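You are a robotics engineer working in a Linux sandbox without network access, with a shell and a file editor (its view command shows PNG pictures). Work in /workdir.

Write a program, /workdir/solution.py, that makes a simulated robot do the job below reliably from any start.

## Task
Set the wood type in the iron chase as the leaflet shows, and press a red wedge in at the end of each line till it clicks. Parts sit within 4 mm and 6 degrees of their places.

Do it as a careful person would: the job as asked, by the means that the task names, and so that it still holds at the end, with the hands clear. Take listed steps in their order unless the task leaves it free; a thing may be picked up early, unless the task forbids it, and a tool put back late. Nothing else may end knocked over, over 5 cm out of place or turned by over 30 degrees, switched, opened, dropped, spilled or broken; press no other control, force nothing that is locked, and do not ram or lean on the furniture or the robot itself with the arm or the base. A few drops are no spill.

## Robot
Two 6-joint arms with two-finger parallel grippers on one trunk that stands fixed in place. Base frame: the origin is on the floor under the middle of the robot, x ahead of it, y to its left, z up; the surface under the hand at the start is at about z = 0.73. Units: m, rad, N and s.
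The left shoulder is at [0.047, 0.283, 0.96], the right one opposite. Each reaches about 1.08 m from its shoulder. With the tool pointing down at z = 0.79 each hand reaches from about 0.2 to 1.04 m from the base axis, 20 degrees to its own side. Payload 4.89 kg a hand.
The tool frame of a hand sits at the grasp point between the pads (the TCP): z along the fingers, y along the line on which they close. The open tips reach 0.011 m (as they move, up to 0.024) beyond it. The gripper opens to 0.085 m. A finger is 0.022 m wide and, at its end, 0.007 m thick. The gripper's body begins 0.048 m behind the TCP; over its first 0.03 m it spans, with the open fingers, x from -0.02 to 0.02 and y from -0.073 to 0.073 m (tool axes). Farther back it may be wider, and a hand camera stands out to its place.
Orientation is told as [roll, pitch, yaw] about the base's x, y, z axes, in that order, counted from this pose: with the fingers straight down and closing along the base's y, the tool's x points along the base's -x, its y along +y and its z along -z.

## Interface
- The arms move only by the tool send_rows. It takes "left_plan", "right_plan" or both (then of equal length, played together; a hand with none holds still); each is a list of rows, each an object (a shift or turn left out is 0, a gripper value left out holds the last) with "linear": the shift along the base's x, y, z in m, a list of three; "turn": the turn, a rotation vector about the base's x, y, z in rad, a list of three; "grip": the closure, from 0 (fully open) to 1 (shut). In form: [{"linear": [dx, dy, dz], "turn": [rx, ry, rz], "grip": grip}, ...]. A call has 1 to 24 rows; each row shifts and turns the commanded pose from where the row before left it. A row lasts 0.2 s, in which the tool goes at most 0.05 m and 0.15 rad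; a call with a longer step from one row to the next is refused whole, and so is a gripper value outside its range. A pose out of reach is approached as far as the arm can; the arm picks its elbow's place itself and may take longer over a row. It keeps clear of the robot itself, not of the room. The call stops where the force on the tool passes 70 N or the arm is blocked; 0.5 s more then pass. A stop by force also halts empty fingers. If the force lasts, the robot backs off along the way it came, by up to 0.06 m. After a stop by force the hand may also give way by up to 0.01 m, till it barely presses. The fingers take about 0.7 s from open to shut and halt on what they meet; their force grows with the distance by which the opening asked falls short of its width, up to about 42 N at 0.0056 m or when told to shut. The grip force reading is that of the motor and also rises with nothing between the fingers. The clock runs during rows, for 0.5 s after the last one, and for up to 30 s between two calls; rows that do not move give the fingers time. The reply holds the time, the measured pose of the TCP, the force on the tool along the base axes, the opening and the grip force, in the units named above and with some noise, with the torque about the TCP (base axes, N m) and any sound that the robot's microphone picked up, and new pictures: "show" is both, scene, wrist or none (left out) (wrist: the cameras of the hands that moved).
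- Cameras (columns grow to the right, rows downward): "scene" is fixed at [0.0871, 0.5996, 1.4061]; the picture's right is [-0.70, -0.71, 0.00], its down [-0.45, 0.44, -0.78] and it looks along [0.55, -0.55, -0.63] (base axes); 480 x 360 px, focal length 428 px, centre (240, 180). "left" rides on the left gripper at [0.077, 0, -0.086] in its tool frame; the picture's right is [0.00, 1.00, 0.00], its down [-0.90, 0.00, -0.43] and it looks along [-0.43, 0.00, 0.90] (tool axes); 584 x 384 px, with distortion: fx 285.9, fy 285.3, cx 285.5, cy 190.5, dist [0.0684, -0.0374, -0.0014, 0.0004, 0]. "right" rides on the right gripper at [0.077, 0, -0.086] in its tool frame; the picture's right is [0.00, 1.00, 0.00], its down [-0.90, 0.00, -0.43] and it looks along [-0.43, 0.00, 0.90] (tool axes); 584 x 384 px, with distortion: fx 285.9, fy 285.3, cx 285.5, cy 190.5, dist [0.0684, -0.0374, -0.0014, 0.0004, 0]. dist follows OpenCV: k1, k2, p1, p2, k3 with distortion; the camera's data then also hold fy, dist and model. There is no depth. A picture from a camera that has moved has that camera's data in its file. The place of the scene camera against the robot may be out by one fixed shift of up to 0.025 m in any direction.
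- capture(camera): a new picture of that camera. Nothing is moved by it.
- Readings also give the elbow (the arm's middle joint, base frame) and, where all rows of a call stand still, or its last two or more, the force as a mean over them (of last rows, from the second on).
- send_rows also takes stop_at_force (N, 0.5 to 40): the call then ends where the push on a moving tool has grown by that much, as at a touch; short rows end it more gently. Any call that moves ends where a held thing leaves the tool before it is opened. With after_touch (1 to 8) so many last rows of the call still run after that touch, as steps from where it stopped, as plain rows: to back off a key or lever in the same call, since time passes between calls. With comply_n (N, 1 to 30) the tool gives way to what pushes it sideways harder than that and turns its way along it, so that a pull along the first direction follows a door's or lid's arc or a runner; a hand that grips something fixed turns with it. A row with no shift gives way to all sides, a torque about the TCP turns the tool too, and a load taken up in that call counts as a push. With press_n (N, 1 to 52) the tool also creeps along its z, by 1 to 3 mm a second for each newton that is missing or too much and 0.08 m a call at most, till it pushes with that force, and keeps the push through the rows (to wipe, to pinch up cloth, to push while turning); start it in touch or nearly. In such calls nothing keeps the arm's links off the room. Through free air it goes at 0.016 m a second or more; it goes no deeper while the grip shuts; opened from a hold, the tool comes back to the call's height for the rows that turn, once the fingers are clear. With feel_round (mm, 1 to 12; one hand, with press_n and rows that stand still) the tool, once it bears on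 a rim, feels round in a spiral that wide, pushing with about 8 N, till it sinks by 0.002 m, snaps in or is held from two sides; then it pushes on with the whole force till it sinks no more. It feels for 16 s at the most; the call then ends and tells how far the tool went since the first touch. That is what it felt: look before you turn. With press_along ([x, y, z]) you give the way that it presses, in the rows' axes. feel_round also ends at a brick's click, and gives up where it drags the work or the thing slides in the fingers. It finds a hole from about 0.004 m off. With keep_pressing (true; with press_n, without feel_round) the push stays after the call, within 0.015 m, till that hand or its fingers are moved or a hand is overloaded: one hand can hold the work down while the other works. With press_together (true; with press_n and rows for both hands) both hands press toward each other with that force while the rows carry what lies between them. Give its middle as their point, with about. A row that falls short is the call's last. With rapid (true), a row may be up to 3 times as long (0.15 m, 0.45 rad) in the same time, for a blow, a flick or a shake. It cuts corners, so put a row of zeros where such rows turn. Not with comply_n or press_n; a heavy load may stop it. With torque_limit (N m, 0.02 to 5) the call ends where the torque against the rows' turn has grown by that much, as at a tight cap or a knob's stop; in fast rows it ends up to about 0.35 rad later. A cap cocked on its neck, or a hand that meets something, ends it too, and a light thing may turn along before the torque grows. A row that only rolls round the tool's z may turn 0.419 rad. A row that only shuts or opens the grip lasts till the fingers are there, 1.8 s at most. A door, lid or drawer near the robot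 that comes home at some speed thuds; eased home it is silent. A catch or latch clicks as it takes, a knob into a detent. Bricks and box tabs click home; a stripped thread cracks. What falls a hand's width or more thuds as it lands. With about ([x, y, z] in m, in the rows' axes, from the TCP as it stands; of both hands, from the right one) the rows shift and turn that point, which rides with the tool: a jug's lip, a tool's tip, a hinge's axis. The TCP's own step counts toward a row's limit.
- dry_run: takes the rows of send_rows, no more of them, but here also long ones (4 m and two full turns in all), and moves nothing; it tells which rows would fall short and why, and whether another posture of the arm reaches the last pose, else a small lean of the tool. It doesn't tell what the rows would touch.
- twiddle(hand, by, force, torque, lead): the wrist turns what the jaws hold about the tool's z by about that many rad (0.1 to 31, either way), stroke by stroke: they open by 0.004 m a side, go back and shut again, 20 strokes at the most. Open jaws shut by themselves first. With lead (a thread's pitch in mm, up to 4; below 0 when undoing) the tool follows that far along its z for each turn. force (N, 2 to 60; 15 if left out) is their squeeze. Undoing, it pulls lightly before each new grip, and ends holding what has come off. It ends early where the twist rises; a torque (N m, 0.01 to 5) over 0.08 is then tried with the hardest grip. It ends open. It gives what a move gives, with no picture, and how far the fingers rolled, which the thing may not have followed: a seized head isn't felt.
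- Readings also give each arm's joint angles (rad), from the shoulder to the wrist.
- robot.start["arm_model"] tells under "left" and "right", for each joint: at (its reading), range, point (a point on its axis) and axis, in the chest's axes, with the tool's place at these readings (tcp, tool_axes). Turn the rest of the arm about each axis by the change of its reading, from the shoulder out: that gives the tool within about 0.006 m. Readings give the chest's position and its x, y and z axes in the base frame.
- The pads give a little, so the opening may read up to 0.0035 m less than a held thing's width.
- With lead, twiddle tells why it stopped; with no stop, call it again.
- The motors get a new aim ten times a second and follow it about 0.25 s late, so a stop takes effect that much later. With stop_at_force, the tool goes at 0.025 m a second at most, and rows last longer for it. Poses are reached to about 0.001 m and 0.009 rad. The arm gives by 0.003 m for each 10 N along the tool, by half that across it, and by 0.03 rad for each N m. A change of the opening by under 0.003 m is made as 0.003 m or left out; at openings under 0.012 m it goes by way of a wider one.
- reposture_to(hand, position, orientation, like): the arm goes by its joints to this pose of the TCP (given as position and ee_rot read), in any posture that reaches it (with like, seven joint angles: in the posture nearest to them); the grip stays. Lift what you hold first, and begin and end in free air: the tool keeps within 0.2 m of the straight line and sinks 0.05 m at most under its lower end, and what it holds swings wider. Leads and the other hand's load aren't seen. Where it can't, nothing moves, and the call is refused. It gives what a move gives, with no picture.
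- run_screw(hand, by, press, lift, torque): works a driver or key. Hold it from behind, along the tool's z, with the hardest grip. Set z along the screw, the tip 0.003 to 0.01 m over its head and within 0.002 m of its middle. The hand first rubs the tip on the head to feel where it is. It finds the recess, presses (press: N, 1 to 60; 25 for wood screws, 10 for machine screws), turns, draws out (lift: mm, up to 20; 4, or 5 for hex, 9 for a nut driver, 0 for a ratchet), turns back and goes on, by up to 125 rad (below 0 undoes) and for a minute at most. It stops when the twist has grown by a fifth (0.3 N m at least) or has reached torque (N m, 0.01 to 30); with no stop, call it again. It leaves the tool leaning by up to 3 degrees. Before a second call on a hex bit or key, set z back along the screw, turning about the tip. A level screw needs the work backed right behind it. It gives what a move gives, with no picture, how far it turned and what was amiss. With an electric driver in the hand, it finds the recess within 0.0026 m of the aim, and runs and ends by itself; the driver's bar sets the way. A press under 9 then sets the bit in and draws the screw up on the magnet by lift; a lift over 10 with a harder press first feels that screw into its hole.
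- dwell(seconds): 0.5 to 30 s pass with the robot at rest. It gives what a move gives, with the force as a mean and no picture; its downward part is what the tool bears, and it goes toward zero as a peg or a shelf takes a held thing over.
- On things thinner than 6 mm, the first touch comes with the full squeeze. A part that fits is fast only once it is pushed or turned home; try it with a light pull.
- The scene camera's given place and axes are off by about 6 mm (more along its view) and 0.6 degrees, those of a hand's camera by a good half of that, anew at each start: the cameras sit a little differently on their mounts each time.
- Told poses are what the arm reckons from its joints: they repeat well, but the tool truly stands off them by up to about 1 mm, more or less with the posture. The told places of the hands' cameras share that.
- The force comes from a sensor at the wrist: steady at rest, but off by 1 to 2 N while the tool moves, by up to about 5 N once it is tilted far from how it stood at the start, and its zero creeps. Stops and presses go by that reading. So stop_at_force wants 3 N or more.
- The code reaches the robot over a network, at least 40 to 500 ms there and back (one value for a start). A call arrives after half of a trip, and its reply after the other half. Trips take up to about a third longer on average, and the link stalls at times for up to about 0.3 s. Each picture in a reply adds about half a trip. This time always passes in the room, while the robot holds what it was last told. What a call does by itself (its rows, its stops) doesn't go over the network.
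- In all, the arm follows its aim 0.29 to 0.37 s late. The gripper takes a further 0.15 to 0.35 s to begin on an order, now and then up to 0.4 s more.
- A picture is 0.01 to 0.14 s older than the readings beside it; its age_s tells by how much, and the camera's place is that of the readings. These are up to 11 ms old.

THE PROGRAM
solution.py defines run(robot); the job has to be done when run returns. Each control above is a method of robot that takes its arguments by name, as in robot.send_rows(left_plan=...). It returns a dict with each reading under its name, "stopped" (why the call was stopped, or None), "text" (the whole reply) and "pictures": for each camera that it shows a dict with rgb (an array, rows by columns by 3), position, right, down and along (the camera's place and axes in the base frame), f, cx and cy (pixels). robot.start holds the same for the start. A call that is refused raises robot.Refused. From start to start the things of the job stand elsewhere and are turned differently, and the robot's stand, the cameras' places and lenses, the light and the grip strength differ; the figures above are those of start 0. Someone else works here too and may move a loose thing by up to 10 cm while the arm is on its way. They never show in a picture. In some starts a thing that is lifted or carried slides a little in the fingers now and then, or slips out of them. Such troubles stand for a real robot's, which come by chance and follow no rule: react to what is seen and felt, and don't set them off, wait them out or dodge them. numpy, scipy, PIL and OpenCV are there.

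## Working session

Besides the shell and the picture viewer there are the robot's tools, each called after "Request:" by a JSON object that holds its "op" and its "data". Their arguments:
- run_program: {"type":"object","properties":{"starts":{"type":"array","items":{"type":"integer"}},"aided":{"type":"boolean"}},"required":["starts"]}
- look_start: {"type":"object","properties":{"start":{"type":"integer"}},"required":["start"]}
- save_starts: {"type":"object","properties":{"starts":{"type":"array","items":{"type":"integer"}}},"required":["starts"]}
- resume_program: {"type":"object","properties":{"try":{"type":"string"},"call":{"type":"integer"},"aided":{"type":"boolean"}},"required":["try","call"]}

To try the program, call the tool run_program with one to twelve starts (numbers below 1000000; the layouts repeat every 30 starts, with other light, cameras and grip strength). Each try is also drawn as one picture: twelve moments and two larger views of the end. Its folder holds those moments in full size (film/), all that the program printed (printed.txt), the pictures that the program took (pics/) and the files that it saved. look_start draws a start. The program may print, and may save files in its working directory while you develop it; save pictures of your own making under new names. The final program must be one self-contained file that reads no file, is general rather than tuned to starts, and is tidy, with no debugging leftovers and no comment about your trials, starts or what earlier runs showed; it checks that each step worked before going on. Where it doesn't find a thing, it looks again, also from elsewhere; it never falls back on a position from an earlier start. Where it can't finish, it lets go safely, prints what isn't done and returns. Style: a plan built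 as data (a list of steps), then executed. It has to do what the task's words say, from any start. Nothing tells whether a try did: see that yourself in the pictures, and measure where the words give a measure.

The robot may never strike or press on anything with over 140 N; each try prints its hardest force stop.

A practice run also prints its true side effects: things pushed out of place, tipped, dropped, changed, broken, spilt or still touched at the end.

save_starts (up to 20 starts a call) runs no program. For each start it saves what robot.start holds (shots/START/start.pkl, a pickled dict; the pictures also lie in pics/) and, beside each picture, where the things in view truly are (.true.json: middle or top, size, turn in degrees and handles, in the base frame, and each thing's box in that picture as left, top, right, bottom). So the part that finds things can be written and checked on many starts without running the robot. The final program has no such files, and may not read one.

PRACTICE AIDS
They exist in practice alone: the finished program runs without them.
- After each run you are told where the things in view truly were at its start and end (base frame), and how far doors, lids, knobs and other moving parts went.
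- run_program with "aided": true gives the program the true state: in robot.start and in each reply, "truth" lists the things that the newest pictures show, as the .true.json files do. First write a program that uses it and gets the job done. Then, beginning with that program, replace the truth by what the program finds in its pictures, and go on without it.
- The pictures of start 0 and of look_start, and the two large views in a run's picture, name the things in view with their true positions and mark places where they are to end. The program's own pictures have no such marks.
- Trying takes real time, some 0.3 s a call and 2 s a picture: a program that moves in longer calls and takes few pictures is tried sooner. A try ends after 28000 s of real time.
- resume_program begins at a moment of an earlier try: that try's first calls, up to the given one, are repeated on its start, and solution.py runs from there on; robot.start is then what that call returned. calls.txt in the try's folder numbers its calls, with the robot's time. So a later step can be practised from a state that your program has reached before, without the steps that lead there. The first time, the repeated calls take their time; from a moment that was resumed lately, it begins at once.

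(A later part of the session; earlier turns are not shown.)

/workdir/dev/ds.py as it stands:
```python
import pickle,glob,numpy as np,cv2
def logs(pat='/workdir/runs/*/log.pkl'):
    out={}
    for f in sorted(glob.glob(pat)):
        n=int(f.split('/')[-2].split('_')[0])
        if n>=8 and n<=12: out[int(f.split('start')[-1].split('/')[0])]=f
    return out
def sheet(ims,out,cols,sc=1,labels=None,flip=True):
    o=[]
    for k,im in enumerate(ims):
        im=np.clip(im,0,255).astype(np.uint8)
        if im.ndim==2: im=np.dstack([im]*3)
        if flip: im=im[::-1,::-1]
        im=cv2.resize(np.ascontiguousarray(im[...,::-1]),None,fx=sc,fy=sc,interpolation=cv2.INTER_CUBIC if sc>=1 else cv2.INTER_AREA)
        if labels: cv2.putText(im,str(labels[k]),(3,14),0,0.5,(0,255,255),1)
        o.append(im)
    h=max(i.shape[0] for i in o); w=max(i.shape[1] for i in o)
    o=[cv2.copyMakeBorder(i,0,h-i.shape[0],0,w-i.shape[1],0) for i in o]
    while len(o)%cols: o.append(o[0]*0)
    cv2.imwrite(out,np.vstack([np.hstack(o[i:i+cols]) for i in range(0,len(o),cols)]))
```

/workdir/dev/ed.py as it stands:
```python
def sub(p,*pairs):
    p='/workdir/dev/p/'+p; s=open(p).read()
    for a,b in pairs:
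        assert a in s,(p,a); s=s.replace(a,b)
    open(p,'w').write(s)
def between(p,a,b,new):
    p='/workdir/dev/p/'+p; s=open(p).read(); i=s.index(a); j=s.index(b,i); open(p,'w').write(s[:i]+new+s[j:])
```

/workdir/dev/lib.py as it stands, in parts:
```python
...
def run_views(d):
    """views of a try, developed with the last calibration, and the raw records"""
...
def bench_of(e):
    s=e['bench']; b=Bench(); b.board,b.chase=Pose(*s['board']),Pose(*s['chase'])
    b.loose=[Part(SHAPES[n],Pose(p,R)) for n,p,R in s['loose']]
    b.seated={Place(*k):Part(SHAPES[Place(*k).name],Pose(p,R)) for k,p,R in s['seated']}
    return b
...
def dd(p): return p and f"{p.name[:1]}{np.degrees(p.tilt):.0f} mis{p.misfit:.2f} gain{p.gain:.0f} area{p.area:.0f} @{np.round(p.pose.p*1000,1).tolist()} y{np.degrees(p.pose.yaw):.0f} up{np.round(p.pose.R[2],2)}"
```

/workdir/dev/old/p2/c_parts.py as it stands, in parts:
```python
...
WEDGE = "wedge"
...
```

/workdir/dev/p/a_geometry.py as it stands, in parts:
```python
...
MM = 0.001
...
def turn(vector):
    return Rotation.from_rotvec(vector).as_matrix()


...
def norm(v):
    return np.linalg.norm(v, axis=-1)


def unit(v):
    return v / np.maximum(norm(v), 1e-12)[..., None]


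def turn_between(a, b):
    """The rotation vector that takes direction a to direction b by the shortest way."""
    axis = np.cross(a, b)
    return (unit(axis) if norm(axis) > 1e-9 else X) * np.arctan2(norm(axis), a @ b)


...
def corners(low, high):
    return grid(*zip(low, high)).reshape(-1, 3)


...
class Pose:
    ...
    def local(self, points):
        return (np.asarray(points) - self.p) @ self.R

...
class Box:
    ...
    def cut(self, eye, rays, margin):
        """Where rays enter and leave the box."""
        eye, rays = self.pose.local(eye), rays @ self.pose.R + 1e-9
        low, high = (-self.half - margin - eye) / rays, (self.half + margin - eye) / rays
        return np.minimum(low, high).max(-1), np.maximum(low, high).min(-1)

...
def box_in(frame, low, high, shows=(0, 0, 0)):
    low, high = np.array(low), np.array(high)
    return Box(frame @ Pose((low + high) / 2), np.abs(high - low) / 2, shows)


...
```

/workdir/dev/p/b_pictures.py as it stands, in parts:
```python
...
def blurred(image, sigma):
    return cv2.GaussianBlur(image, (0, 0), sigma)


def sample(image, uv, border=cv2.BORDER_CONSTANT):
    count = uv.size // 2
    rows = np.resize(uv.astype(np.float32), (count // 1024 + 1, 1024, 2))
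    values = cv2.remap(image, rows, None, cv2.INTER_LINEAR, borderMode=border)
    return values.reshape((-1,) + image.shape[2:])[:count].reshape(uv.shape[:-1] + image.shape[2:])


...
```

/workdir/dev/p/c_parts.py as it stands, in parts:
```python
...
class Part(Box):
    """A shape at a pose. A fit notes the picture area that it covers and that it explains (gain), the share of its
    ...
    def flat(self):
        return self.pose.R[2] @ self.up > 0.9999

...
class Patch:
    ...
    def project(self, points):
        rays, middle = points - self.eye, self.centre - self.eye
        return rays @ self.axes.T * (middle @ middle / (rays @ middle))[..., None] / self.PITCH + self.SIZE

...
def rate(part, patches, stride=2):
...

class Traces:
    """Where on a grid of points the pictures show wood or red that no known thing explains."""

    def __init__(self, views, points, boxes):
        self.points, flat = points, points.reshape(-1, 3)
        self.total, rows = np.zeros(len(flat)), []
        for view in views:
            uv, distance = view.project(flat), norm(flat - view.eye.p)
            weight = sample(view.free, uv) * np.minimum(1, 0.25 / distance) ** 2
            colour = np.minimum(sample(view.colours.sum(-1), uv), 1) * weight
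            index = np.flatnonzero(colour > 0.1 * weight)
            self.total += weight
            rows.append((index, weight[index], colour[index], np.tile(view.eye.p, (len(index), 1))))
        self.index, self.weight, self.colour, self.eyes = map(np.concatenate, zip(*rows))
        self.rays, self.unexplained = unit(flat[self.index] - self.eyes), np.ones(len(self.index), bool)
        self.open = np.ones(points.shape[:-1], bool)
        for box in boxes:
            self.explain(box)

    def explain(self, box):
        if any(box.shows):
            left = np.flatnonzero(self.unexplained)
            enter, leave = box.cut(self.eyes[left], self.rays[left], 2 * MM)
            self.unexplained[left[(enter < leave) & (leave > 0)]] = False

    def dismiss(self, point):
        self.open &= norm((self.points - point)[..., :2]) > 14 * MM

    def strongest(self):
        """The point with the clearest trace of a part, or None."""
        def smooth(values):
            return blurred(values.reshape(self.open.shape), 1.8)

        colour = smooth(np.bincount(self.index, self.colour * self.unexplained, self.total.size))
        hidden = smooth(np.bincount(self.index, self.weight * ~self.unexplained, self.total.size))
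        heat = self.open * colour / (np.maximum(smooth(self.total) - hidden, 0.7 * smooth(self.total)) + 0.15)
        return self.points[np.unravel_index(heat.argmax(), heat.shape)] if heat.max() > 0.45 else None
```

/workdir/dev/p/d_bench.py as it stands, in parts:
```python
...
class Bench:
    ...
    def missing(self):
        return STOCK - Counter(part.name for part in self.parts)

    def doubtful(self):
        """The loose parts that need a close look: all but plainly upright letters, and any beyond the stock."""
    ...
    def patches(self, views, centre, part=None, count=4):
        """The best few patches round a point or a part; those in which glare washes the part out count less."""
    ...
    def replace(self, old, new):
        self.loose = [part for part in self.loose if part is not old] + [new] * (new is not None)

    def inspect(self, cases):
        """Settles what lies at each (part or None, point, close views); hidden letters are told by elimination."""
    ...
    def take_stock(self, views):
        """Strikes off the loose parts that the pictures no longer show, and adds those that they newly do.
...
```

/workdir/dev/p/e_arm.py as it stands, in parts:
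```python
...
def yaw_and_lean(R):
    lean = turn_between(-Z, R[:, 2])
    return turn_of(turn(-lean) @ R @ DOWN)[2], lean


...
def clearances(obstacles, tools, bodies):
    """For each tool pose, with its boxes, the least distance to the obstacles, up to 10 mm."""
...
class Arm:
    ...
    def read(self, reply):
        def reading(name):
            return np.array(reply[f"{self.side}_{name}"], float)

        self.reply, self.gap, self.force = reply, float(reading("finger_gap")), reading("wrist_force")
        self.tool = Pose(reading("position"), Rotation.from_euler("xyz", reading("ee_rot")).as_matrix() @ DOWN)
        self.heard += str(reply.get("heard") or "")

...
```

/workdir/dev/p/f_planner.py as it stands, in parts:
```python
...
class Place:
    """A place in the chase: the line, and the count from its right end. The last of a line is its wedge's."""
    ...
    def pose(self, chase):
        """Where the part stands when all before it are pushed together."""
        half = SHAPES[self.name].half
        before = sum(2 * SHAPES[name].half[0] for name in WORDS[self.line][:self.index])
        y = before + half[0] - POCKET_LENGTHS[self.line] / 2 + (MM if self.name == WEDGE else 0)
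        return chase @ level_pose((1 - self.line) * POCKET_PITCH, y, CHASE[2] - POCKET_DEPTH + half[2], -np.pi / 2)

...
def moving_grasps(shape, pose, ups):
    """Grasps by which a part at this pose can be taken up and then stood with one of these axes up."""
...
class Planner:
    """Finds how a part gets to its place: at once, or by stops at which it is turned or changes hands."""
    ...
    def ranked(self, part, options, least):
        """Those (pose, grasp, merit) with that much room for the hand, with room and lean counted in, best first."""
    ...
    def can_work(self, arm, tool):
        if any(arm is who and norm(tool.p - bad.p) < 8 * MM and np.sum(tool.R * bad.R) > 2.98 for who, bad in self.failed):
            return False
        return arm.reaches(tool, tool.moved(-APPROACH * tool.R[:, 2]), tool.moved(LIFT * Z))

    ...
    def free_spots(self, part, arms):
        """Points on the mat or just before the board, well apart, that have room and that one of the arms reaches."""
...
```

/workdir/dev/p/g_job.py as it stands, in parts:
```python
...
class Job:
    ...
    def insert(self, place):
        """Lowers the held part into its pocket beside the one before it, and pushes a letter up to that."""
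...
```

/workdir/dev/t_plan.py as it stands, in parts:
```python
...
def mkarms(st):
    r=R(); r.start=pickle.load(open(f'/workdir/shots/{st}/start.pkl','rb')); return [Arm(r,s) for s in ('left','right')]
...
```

View /tmp/a.png

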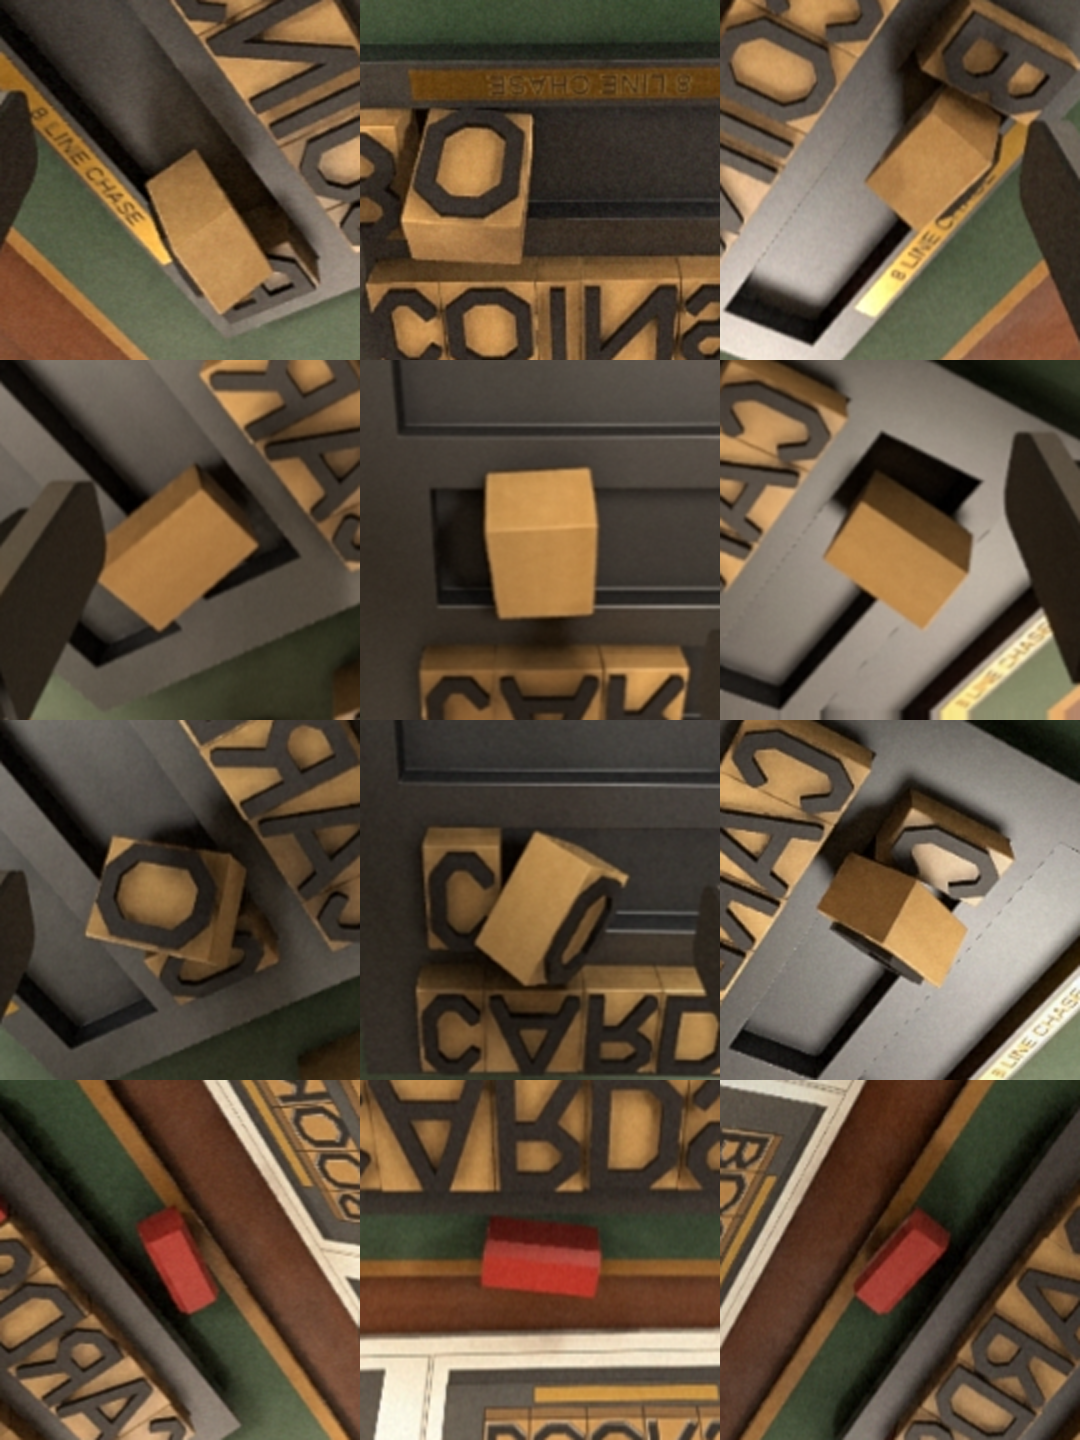

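```bash
cd /workdir/dev; cat > /tmp/ed5.py <<'EOF'
import sys; sys.path.insert(0,'/workdir/dev')
from ed import *
s=open('/workdir/dev/p/c_parts.py').read(); i=s.index('class Traces')
s=s[:i]+'''class Traces:
    """Where on a grid of points the pictures show wood, ink or red that no known thing explains."""

    def __init__(self, views, points, boxes):
        self.points, flat = points, points.reshape(-1, 3)
        self.total, rows = np.zeros(len(flat)), []
        for view in views:
            uv, distance = view.project(flat), norm(flat - view.eye.p)
            weight, colours = sample(view.free, uv) * np.minimum(1, 0.25 / distance) ** 2, sample(view.colours, uv)
            index = np.flatnonzero(weight * colours.sum(-1) > 0.1 * weight)
            self.total += weight
            rows.append((index, weight[index], colours[index], np.tile(view.eye.p, (len(index), 1))))
        self.index, self.weight, self.colours, self.eyes = map(np.concatenate, zip(*rows))
        self.rays, self.amount = unit(flat[self.index] - self.eyes), self.colours.sum(-1)
        self.open = np.ones(points.shape[:-1], bool)
        for box in boxes:
            self.explain(box)

    def explain(self, box):
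        shows = np.array(box.shows) > 0
        left = np.flatnonzero(self.colours @ shows > 0.05)
        enter, leave = box.cut(self.eyes[left], self.rays[left], 2 * MM)
        self.colours[left[(enter < leave) & (leave > 0)]] *= ~shows | (shows[0] and not shows[2]) * np.array([0, 0, 0], bool)

    def dismiss(self, point):
        self.open &= norm((self.points - point)[..., :2]) > 14 * MM

    def strongest(self):
        """The point with the clearest trace of a part, or None."""
        def smooth(values):
            return blurred(values.reshape(self.open.shape), 1.8)

        left = self.colours.sum(-1)
        colour, hidden = (smooth(np.bincount(self.index, self.weight * share, self.total.size))
                          for share in (np.minimum(left, 1), 1 - left / self.amount))
        heat = self.open * colour / (np.maximum(smooth(self.total) - hidden, 0.7 * smooth(self.total)) + 0.15)
        return self.points[np.unravel_index(heat.argmax(), heat.shape)] if heat.max() > 0.45 else None
'''
s=s.replace("*= ~shows | (shows[0] and not shows[2]) * np.array([0, 0, 0], bool)","*= ~shows")
open('/workdir/dev/p/c_parts.py','w').write(s)
EOF
python3 /tmp/ed5.py; cat t_d.py | head -30; cat > t_j.py <<'EOF'
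from lib import *
def draw(v,p,c,half=60,zoom=3,col=(0,255,0)):
    u=v.project(np.array(c,float)); im=cv2.getRectSubPix(v.rgb.astype(np.uint8),(2*half,2*half),tuple(map(float,u))); im=np.ascontiguousarray(cv2.resize(im,None,fx=zoom,fy=zoom,interpolation=cv2.INTER_CUBIC)[...,::-1])
    if p:
        V=p.shape.vertices[:8] if p.name!=WEDGE else corners(-p.half,p.half)
        f=lambda x:tuple(int(k) for k in ((v.project(p.pose(x))-u+half)*zoom*16-8))
        for a,b in itertools.combinations(V,2):
            if np.sum(a!=b)==1: cv2.line(im,f(a),f(b),(255,0,255) if a[2]>0 and b[2]>0 else col,1,cv2.LINE_AA,4)
    return im
def drops(run):
    V,E=run_views(run); L=open(glob.glob(f'/workdir/runs/{run}*')[0]+'/dev.txt').read().split('\n')
    for l in L:
        if 'FORCED' in l or 'MISHAP' in l and ('way: stopped' in l or 'not between' in l):
            t=float(l.split()[0]); idx=[i for i,e in enumerate(E) if e['t']>t]; n=0
            while n<len(idx) and E[idx[n]]['tag'].startswith('look/look_round/search'): n+=1
            if n: yield l,V,E,idx[:n]
if __name__=='__main__':
    rows=[]
    for run in sys.argv[1:]:
        for l,V,E,idx in drops(run):
            b=bench_of(E[idx[0]]); vs=[V[i] for i in idx]
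            for p in b.loose: p.inspected=True; p.misfit=0.1
            k=list(b.loose); miss=dict(b.missing()); t0=time.time(); b.take_stock(vs); first=[dd(p) for p in b.loose if p not in k]
            cases=[(p,p.pose.p) for p in b.doubtful()]
            for q in b.strays if b.missing() else ():
                if all(p.distance(q)>8*MM for p in b.parts) and all(norm(q-o)>28*MM for _,o in cases): cases.append((None,q))
            b.inspect([(p,q,vs) for p,q in cases]); new=[p for p in b.loose if p not in k]
            print(run,l[:60],miss,'%.0fs'%(time.time()-t0),'\n    first',first,len(b.strays),'\n    ->',[dd(p)+' c%.2f'%p.crisp for p in new],flush=True)
            c=new[0].pose.p if new else E[idx[1]]['p']*(1,1,0)+(0,0,0.76)
            rows.append(np.hstack([draw(v,new and new[0],c,50,2) for v in vs[:3]]))
    rows+=[0*rows[0]]*(len(rows)%2); cv2.imwrite('/tmp/a.png',np.vstack([np.hstack(rows[i:i+2]) for i in range(0,len(rows),2)]))
EOF
python3 t_j.py 016_start11 016_start12 016_start14 016_start17 | cut -c1-260
```

```text
from lib import *
from t_stock import desc
def show(part,P,n=4):
    out=[]
    for p in P[:n]:
        pt=part.shape.paint(part.pose.p[None],part.pose.R[None],p.eye,p.rays.reshape(-1,3),0.001)[0].reshape(p.seen.shape)
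        M=np.array([[255,220,0],[80,120,255],[255,0,0]])
        im=(p.seen@M)*(0.3+0.7*(p.weight>0))[...,None]*(0.6+0.4*p.plain.min(-1,keepdims=True))+30*(p.weight==0)[...,None]
        im=cv2.resize(im.astype(np.float32),None,fx=2,fy=2); pt=cv2.resize(pt,None,fx=2,fy=2)
        lab=np.where(pt.sum(-1)>0.5,pt.argmax(-1)+1,0).astype(np.uint8)
        im[cv2.morphologyEx(lab,cv2.MORPH_GRADIENT,np.ones((2,2)))>0]=255
        out.append(im)
    while len(out)<n: out.append(out[0]*0)
    return np.hstack(out)
if __name__=='__main__':
  ims=[]
  for st,q in ((24,(0.135,-0.01,0)),(13,(0.14,-0.05,0))):
    vs,b=load(st); sv=[v for v in vs if v.tag in('survey','overview')]; pt=b.board(np.array(q))
    t=min([t for v in sv for t in v.truth],key=lambda t:norm(pt-t['centre'])); print(t['name'],b.board.local(t['centre']),t['tilt'],t['yaw'])
    T=Part(SHAPES[nm(t)],level_pose(*t['centre'],np.radians(t['yaw']))); P=b.patches(sv,T.pose.p,T); rate(T,P); print(desc(T),[round(p.worth,2) for p in P]); ims.append(show(T,P))
    P=b.patches(sv,pt); G=guesses(list(SHAPES.values()),UPRIGHT,P[:3],5); F=[fit_part(g,P,FREELY,(3,)) for g in G]; print([desc(f) for f in F]); ims.append(show(F[0],P))
  sheet(ims,'/workdir/tmp/a.png',1,1)
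016_start11  417.9 #128 FORCED DROP the I of COINS [54.5 40.4 51.7] {'I': 1} 2s 
    first [] 2 
    -> ['I0 mis0.14 gain1717 area2208 @[798.5, 164.9, 782.2] y-90 up[ 0. -0.  1.] c0.00']
016_start11  507.6 #159 FORCED DROP the N of COINS [  7.6 -52.   51.7] {'N': 1} 2s 
    first [] 2 
    -> ['N0 mis0.20 gain1382 area2777 @[753.2, 74.5, 782.2] y125 up[ 0. -0.  1.] c0.00']
016_start11  631.9 #202 FORCED DROP the B of BOOKS [70.1 -1.8 51.7] {'B': 1} 5s 
    first [] 2 
    -> ['B0 mis0.14 gain264 area1605 @[815.0, 123.9, 782.2] y-88 up[ 0. -0.  1.] c0.00']
016_start11  709.3 #230 FORCED DROP the O of BOOKS [-37.  -29.2  51.7] {'O': 1} 16s 
    first ['I4 mis0.59 gain97 area823 @[670.5, 118.0, 734.8] y3 up[-0.06 -0.04  1.  ]', 'A25 mis0.51 gain161 area774 @[691.0, 71.2, 726.5] y21 up[-0.21  0.36  0.91]'] 4 
    -> ['O66 mis0.06 gain1648 area3439 @[687.5, 91.7, 769.5] y87 up[ 0.01 -0.91  0.41] c0.65']
016_start12  385.6 #114 FORCED DROP the O of COINS [ 18.3 -38.7  51.7] {'O': 1} 8s 
    first ['I22 mis0.27 gain903 area2556 @[697.0, 192.8, 774.3] y74 up[-0.37 -0.05  0.93]'] 1 
    -> ['O50 mis0.07 gain1975 area3713 @[696.8, 195.2, 770.9] y42 up[-0.69 -0.33  0.65] c0.62']
016_start12 1008.8 #288 FORCED DROP the I of COINS [  5.5 -50.5  51.7] {'I': 1} 2s 
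    first [] 2 
    -> ['I0 mis0.13 gain1376 area1856 @[700.2, 175.1, 782.9] y-96 up[0. 0. 1.] c0.00']
016_start12 1200.7 #360 MISHAP the left arm was stopped on its way: stop {'I': 1} 2s 
    first ['I0 mis0.19 gain1607 area2149 @[664.4, 87.5, 753.7] y-10 up[0. 0. 1.]'] 1 
    -> ['I0 mis0.19 gain1607 area2149 @[664.4, 87.5, 753.7] y-10 up[0. 0. 1.] c0.00', 'w30 mis0.00 gain67 area79 @[665.9, -137.9, 746.7] y162 up[ 0.08 -0.49  0.87] c0.00']
016_start12 1265.9 #376 FORCED DROP the I of COINS [-20.8 -37.4  51.7] {'I': 1} 4s 
    first ['I0 mis0.10 gain400 area700 @[658.0, 201.6, 741.7] y-175 up[0. 0. 1.]', 'E42 mis0.27 gain448 area1800 @[643.8, 200.0, 756.3] y27 up[-0.58  0.34  0.74]'] 0 
    -> ['I0 mis0.10 gain400 area700 @[658.0, 201.6, 741.7] y-175 up[0. 0. 1.] c0.00']
016_start14  298.0 #89 FORCED DROP the D of CARDS [ 36.1 -49.3  51.7] {'D': 1} 10s 
    first ['I5 mis0.49 gain1247 area2438 @[687.4, 189.3, 775.7] y-94 up[0.02 0.08 1.  ]'] 2 
    -> ['D158 mis0.12 gain3081 area3829 @[688.0, 186.5, 766.3] y94 up[ 0.02 -0.38 -0.93] c0.79']
016_start17  326.0 #97 FORCED DROP the S of CARDS [ 69.2 -12.2  51.7] {'S': 1} 9s 
    first ['I25 mis0.51 gain123 area531 @[767.1, 178.3, 737.7] y8 up[ 0.34 -0.27  0.9 ]'] 2 
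    -> ['S72 mis0.14 gain422 area741 @[770.7, 187.0, 752.9] y171 up[0.18 0.93 0.31] c0.00']
016_start17  612.5 #179 FORCED DROP the O of COINS [ 29.9 -81.2  51.7] {'O': 1} 9s 
    first ['I15 mis0.65 gain1028 area1781 @[731.8, 45.7, 759.3] y123 up[0.09 0.25 0.96]'] 3 
    -> ['O180 mis0.10 gain2899 area3089 @[733.1, 45.7, 753.4] y98 up[-0. -0. -1.] c0.89']
016_start17  875.0 #265 FORCED DROP the B of BOOKS [  8.2 -10.4  51.7] {'B': 1} 3s 
    first [] 2 
    -> ['B1 mis0.13 gain1723 area2858 @[701.3, 165.6, 783.4] y-73 up[-0.    0.01  1.  ] c0.00']
016_start17 1179.9 #365 MISHAP the right arm was stopped on its way: sto {'S': 1} 2s 
    first ['S0 mis0.19 gain1425 area1887 @[760.6, -72.9, 753.4] y165 up[0. 0. 1.]'] 2 
    -> ['S0 mis0.19 gain1425 area1887 @[760.6, -72.9, 753.4] y165 up[0. 0. 1.] c0.00']
016_start17 1248.9 #388 FORCED DROP the wedge of CARDS [69.5 40.4 50.2] {'wedge': 1} 5s 
    first ['w180 mis0.03 gain1770 area1953 @[801.8, 168.4, 751.9] y-8 up[-0. -0. -1.]'] 2 
    -> ['w180 mis0.03 gain1765 area1949 @[801.9, 168.4, 751.9] y-8 up[ 0. -0. -1.] c0.00']
016_start17 1346.8 #422 FORCED DROP the wedge of COINS [62.  61.  50.2] {'wedge': 1} 5s 
    first [] 2 
    -> ['w0 mis0.05 gain773 area2677 @[751.4, 240.9, 778.1] y91 up[ 0. -0.  1.] c0.00']
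```

View /tmp/a.png

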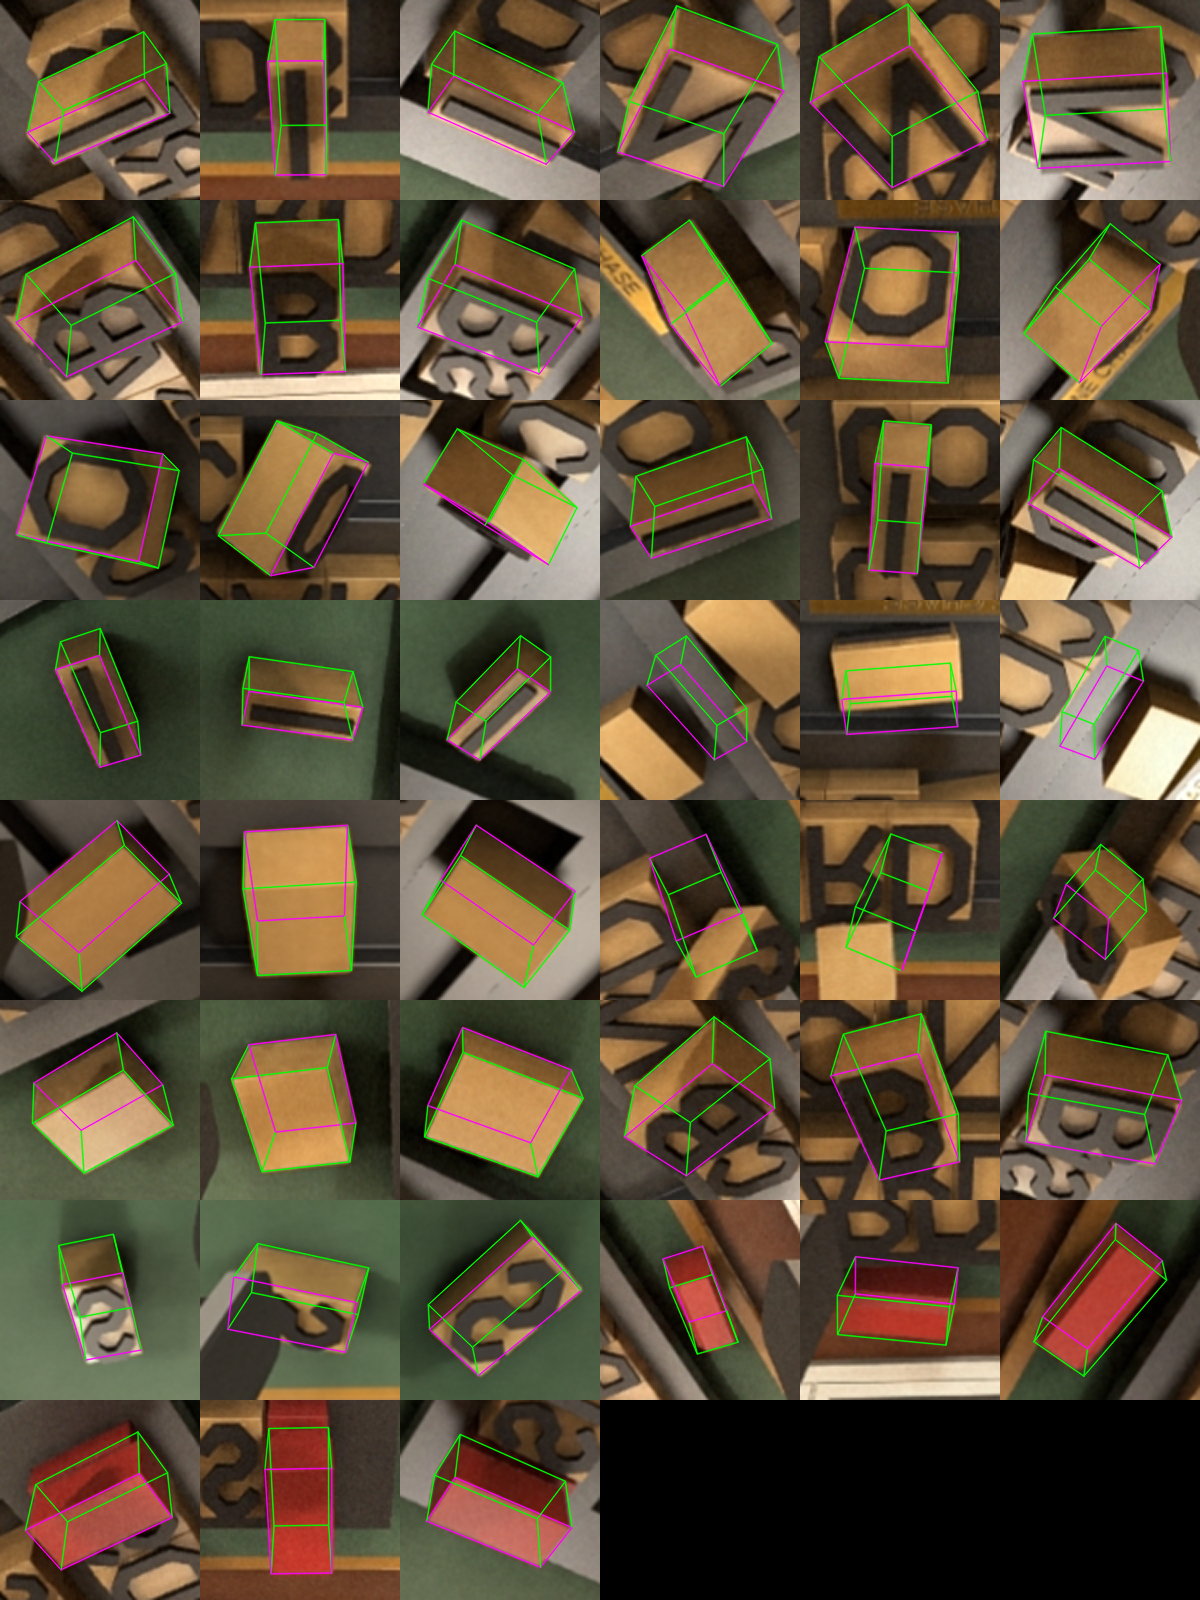

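```bash
cd /workdir/dev; grep 'stock v94\|stock v17' ../runs/016_start12/dev.txt | cut -c1-900; python3 - <<'EOF'
from lib import *
V,E=run_views('016_start12'); b=bench_of(E[94]); vs=V[79:95]
print([(p.name,np.round(p.pose.p*1000)) for p in b.loose if p.name==WEDGE])
for p in b.loose:
    if p.name==WEDGE:
        P=b.patches(vs,p.pose.p,p); print(dd(rate(Part(p.shape,p.pose),P)),[round(x.worth,2) for x in P],[round(x.filled,2) for x in P])
EOF
cat t_plan.py | head -40
```

```text
  65.8 #19 stock v17 19 - [] + ['O0:0.07@[765, 67, 754]y-109', 'K0:0.13@[704, 2, 754]y-92', 'C0:0.09@[780, 1, 754]y-87', 'O0:0.13@[705, 70, 754]y-88', 'w32:0.01@[664, -135, 749]y-19', 'N0:0.15@[711, -54, 754]y-179', 'O0:0.14@[765, 388, 754]y4', 'R0:0.08@[781, 516, 754]y-93', 'S0:0.06@[561, 77, 754]y74', 'S35:0.06@[724, -135, 751]y177', 'w0:0.02@[575, -14, 752]y-9', 'S0:0.13@[769, 442, 754]y19', 'B0:0.08@[705, 516, 754]y-89', 'D0:0.08@[714, 410, 754]y-96', 'w0:0.02@[631, 427, 752]y-61', 'C0:0.05@[782, -122, 754]y86', 'I1:0.06@[608, 513, 754]y-50', 'E0:0.17@[705, 448, 754]y-90', 'E0:0.43@[534, 493, 742]y149'] strays []
 678.5 #185 stock v94 19 - [] + ['w0:0.03@[628, 487, 752]y-57'] strays [array([695., 166., 783.])]
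1373.1 #404 stock v172 19 - [] + [] strays [array([749., 270., 783.]), array([749., 219., 783.])]
[('wedge', array([575., -15., 752.])), ('wedge', array([631., 427., 752.])), ('wedge', array([ 664., -134.,  748.]))]
w0 mis0.02 gain1712 area1981 @[574.6, -14.6, 752.1] y172 up[0. 0. 1.] [np.float64(0.64), np.float64(0.61), np.float64(0.52), np.float64(0.36)] [np.float64(0.99), np.float64(0.99), np.float64(0.98), np.float64(0.98)]
w0 mis0.91 gain-67 area73 @[630.6, 426.9, 752.1] y119 up[-0.  0.  1.] [np.float64(0.12)] [np.float64(0.01)]
w34 mis0.02 gain2050 area2367 @[664.0, -134.4, 748.4] y-18 up[-0.26  0.49  0.83] [np.float64(0.79), np.float64(0.65), np.float64(0.6), np.float64(0.41)] [np.float64(0.99), np.float64(0.94), np.float64(0.99), np.float64(0.98)]
from lib import *
class R: pass
def mkarms(st):
    r=R(); r.start=pickle.load(open(f'/workdir/shots/{st}/start.pkl','rb')); return [Arm(r,s) for s in ('left','right')]
def dm(m):
    t=m.pose@m.grasp.hold; y,l=yaw_and_lean(t.R); s=f"{m.arm.side[0]}{'y' if m.grasp.width>.0375 else 'x'} lean{np.degrees(norm(l)):.0f}"
    if m.stop: y,l=yaw_and_lean((m.stop@m.grasp.hold).R); s+=f"->{np.degrees(norm(l)):.0f} up{Part(m.part.shape,m.stop).up.astype(int)}"
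    return s
if __name__=='__main__':
  for st in map(int,sys.argv[1:]):
    vs,b=load(st); b.loose=[Part(SHAPES[n],Pose(p,R_)) for n,p,R_,_ in pickle.load(open(f'cal/{st}_parts.pkl','rb'))]
    pl=Planner(b,mkarms(st)); out=[]; T0=time.time()
    for place in [Place(l,i) for l in range(3) for i in range(5)]+[Place(l,5) for l in range(3)]:
        seq=[]
        for k in range(5):
            t0=time.time(); m=pl.best([p for p in b.loose if p.name==place.name],place); dt=time.time()-t0
            if not m: seq.append('NONE'); break
            c=clearances(b.boxes(but=m.part),[m.pose@m.grasp.hold],[m.grasp.boxes])[0]
            if m.stop or c<0.0025 or seq or m.part.tilt>.1: seq.append(f'{np.degrees(m.part.tilt):.0f}deg '+dm(m)+f' c{c*1000:.1f} {dt:.1f}s')
            if m.stop: b.replace(m.part,Part(m.part.shape,m.stop))
            else: b.replace(m.part,None); b.seated[place]=Part(m.part.shape,place.pose(b.chase)); break
        if seq: out.append(f'   {place.name}: '+' ; '.join(seq))
    print(st,'%.0fs'%(time.time()-T0)); print('\n'.join(out))
```

```bash
cd /workdir/dev; cat > t_k.py <<'EOF'
from lib import *
from t_plan import mkarms,dm
V,E=run_views('016_start17'); b=bench_of(E[190]); pl=Planner(b,mkarms(17)); part=[p for p in b.loose if p.name==WEDGE][0]; place=Place(2,5)
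print(dd(part),b.board.local(part.pose.p),b.chase.local(part.pose.p))
ups=np.array([X,-X,Y,-Y]); opts=[(part.pose,g,g.merit) for g in moving_grasps(part.shape,part.pose,ups)]
R=pl.ranked(part,opts,0.0013); print(len(opts),len(R))
seen=[]
for _,g,m in R:
    if all(np.sum(g.hold.R*o.hold.R)<2.999 for o in seen):
        seen.append(g); T=part.pose@g.hold; y,l=yaw_and_lean(T.R); up=ups[np.argmin(ups@g.hold.R[:,2])]
        stood=Pose(np.abs(up)@part.half*Z,turn(turn_between(up,Z)))@g.hold
        print('w%.0f yaw%.0f lean'%(g.width*1000,np.degrees(y)),np.degrees(l),'m%.2f'%m,'ground %.1f'%(1000*clearances([box_in(Pose(np.zeros(3)),(-1,-1,-1),(1,1,0))],[stood],[g.boxes])[0]),[pl.can_work(a,T) for a in pl.arms],up)
print(pl.free_spots(part,pl.arms))
EOF
python3 t_k.py
```

```text
w180 misinf gain0 area0 @[801.9, 168.2, 751.8] y-9 up[-0. -0. -1.] [ 0.12 -0.01  0.01] [ 0.11 -0.01  0.01]
1624 28
w38 yaw171 lean [ -5.26 -34.6    0.  ] m1.68 ground -24.9 [False, False] [-1. -0. -0.]
w38 yaw-9 lean [ -5.26 -34.6    0.  ] m1.68 ground -7.4 [True, True] [-1. -0. -0.]
[(array([0.79, 0.02, 0.74]), np.float64(0.3984174978635183)), (array([0.74, 0.02, 0.74]), np.float64(0.3862938538773917)), (array([0.79, 0.33, 0.74]), np.float64(0.38495149903315345)), (array([0.74, 0.33, 0.74]), np.float64(0.37375172342469987)), (array([0.69, 0.02, 0.74]), np.float64(0.36129951220923395)), (array([ 0.77, -0.02,  0.74]), np.float64(0.35557458384557494)), (array([0.69, 0.33, 0.74]), np.float64(0.35032119088416086)), (array([ 0.72, -0.02,  0.74]), np.float64(0.3411508210044864)), (array([0.79, 0.38, 0.74]), np.float64(0.3343640361482396)), (array([0.64, 0.02, 0.74]), np.float64(0.32773490963170754))]
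```

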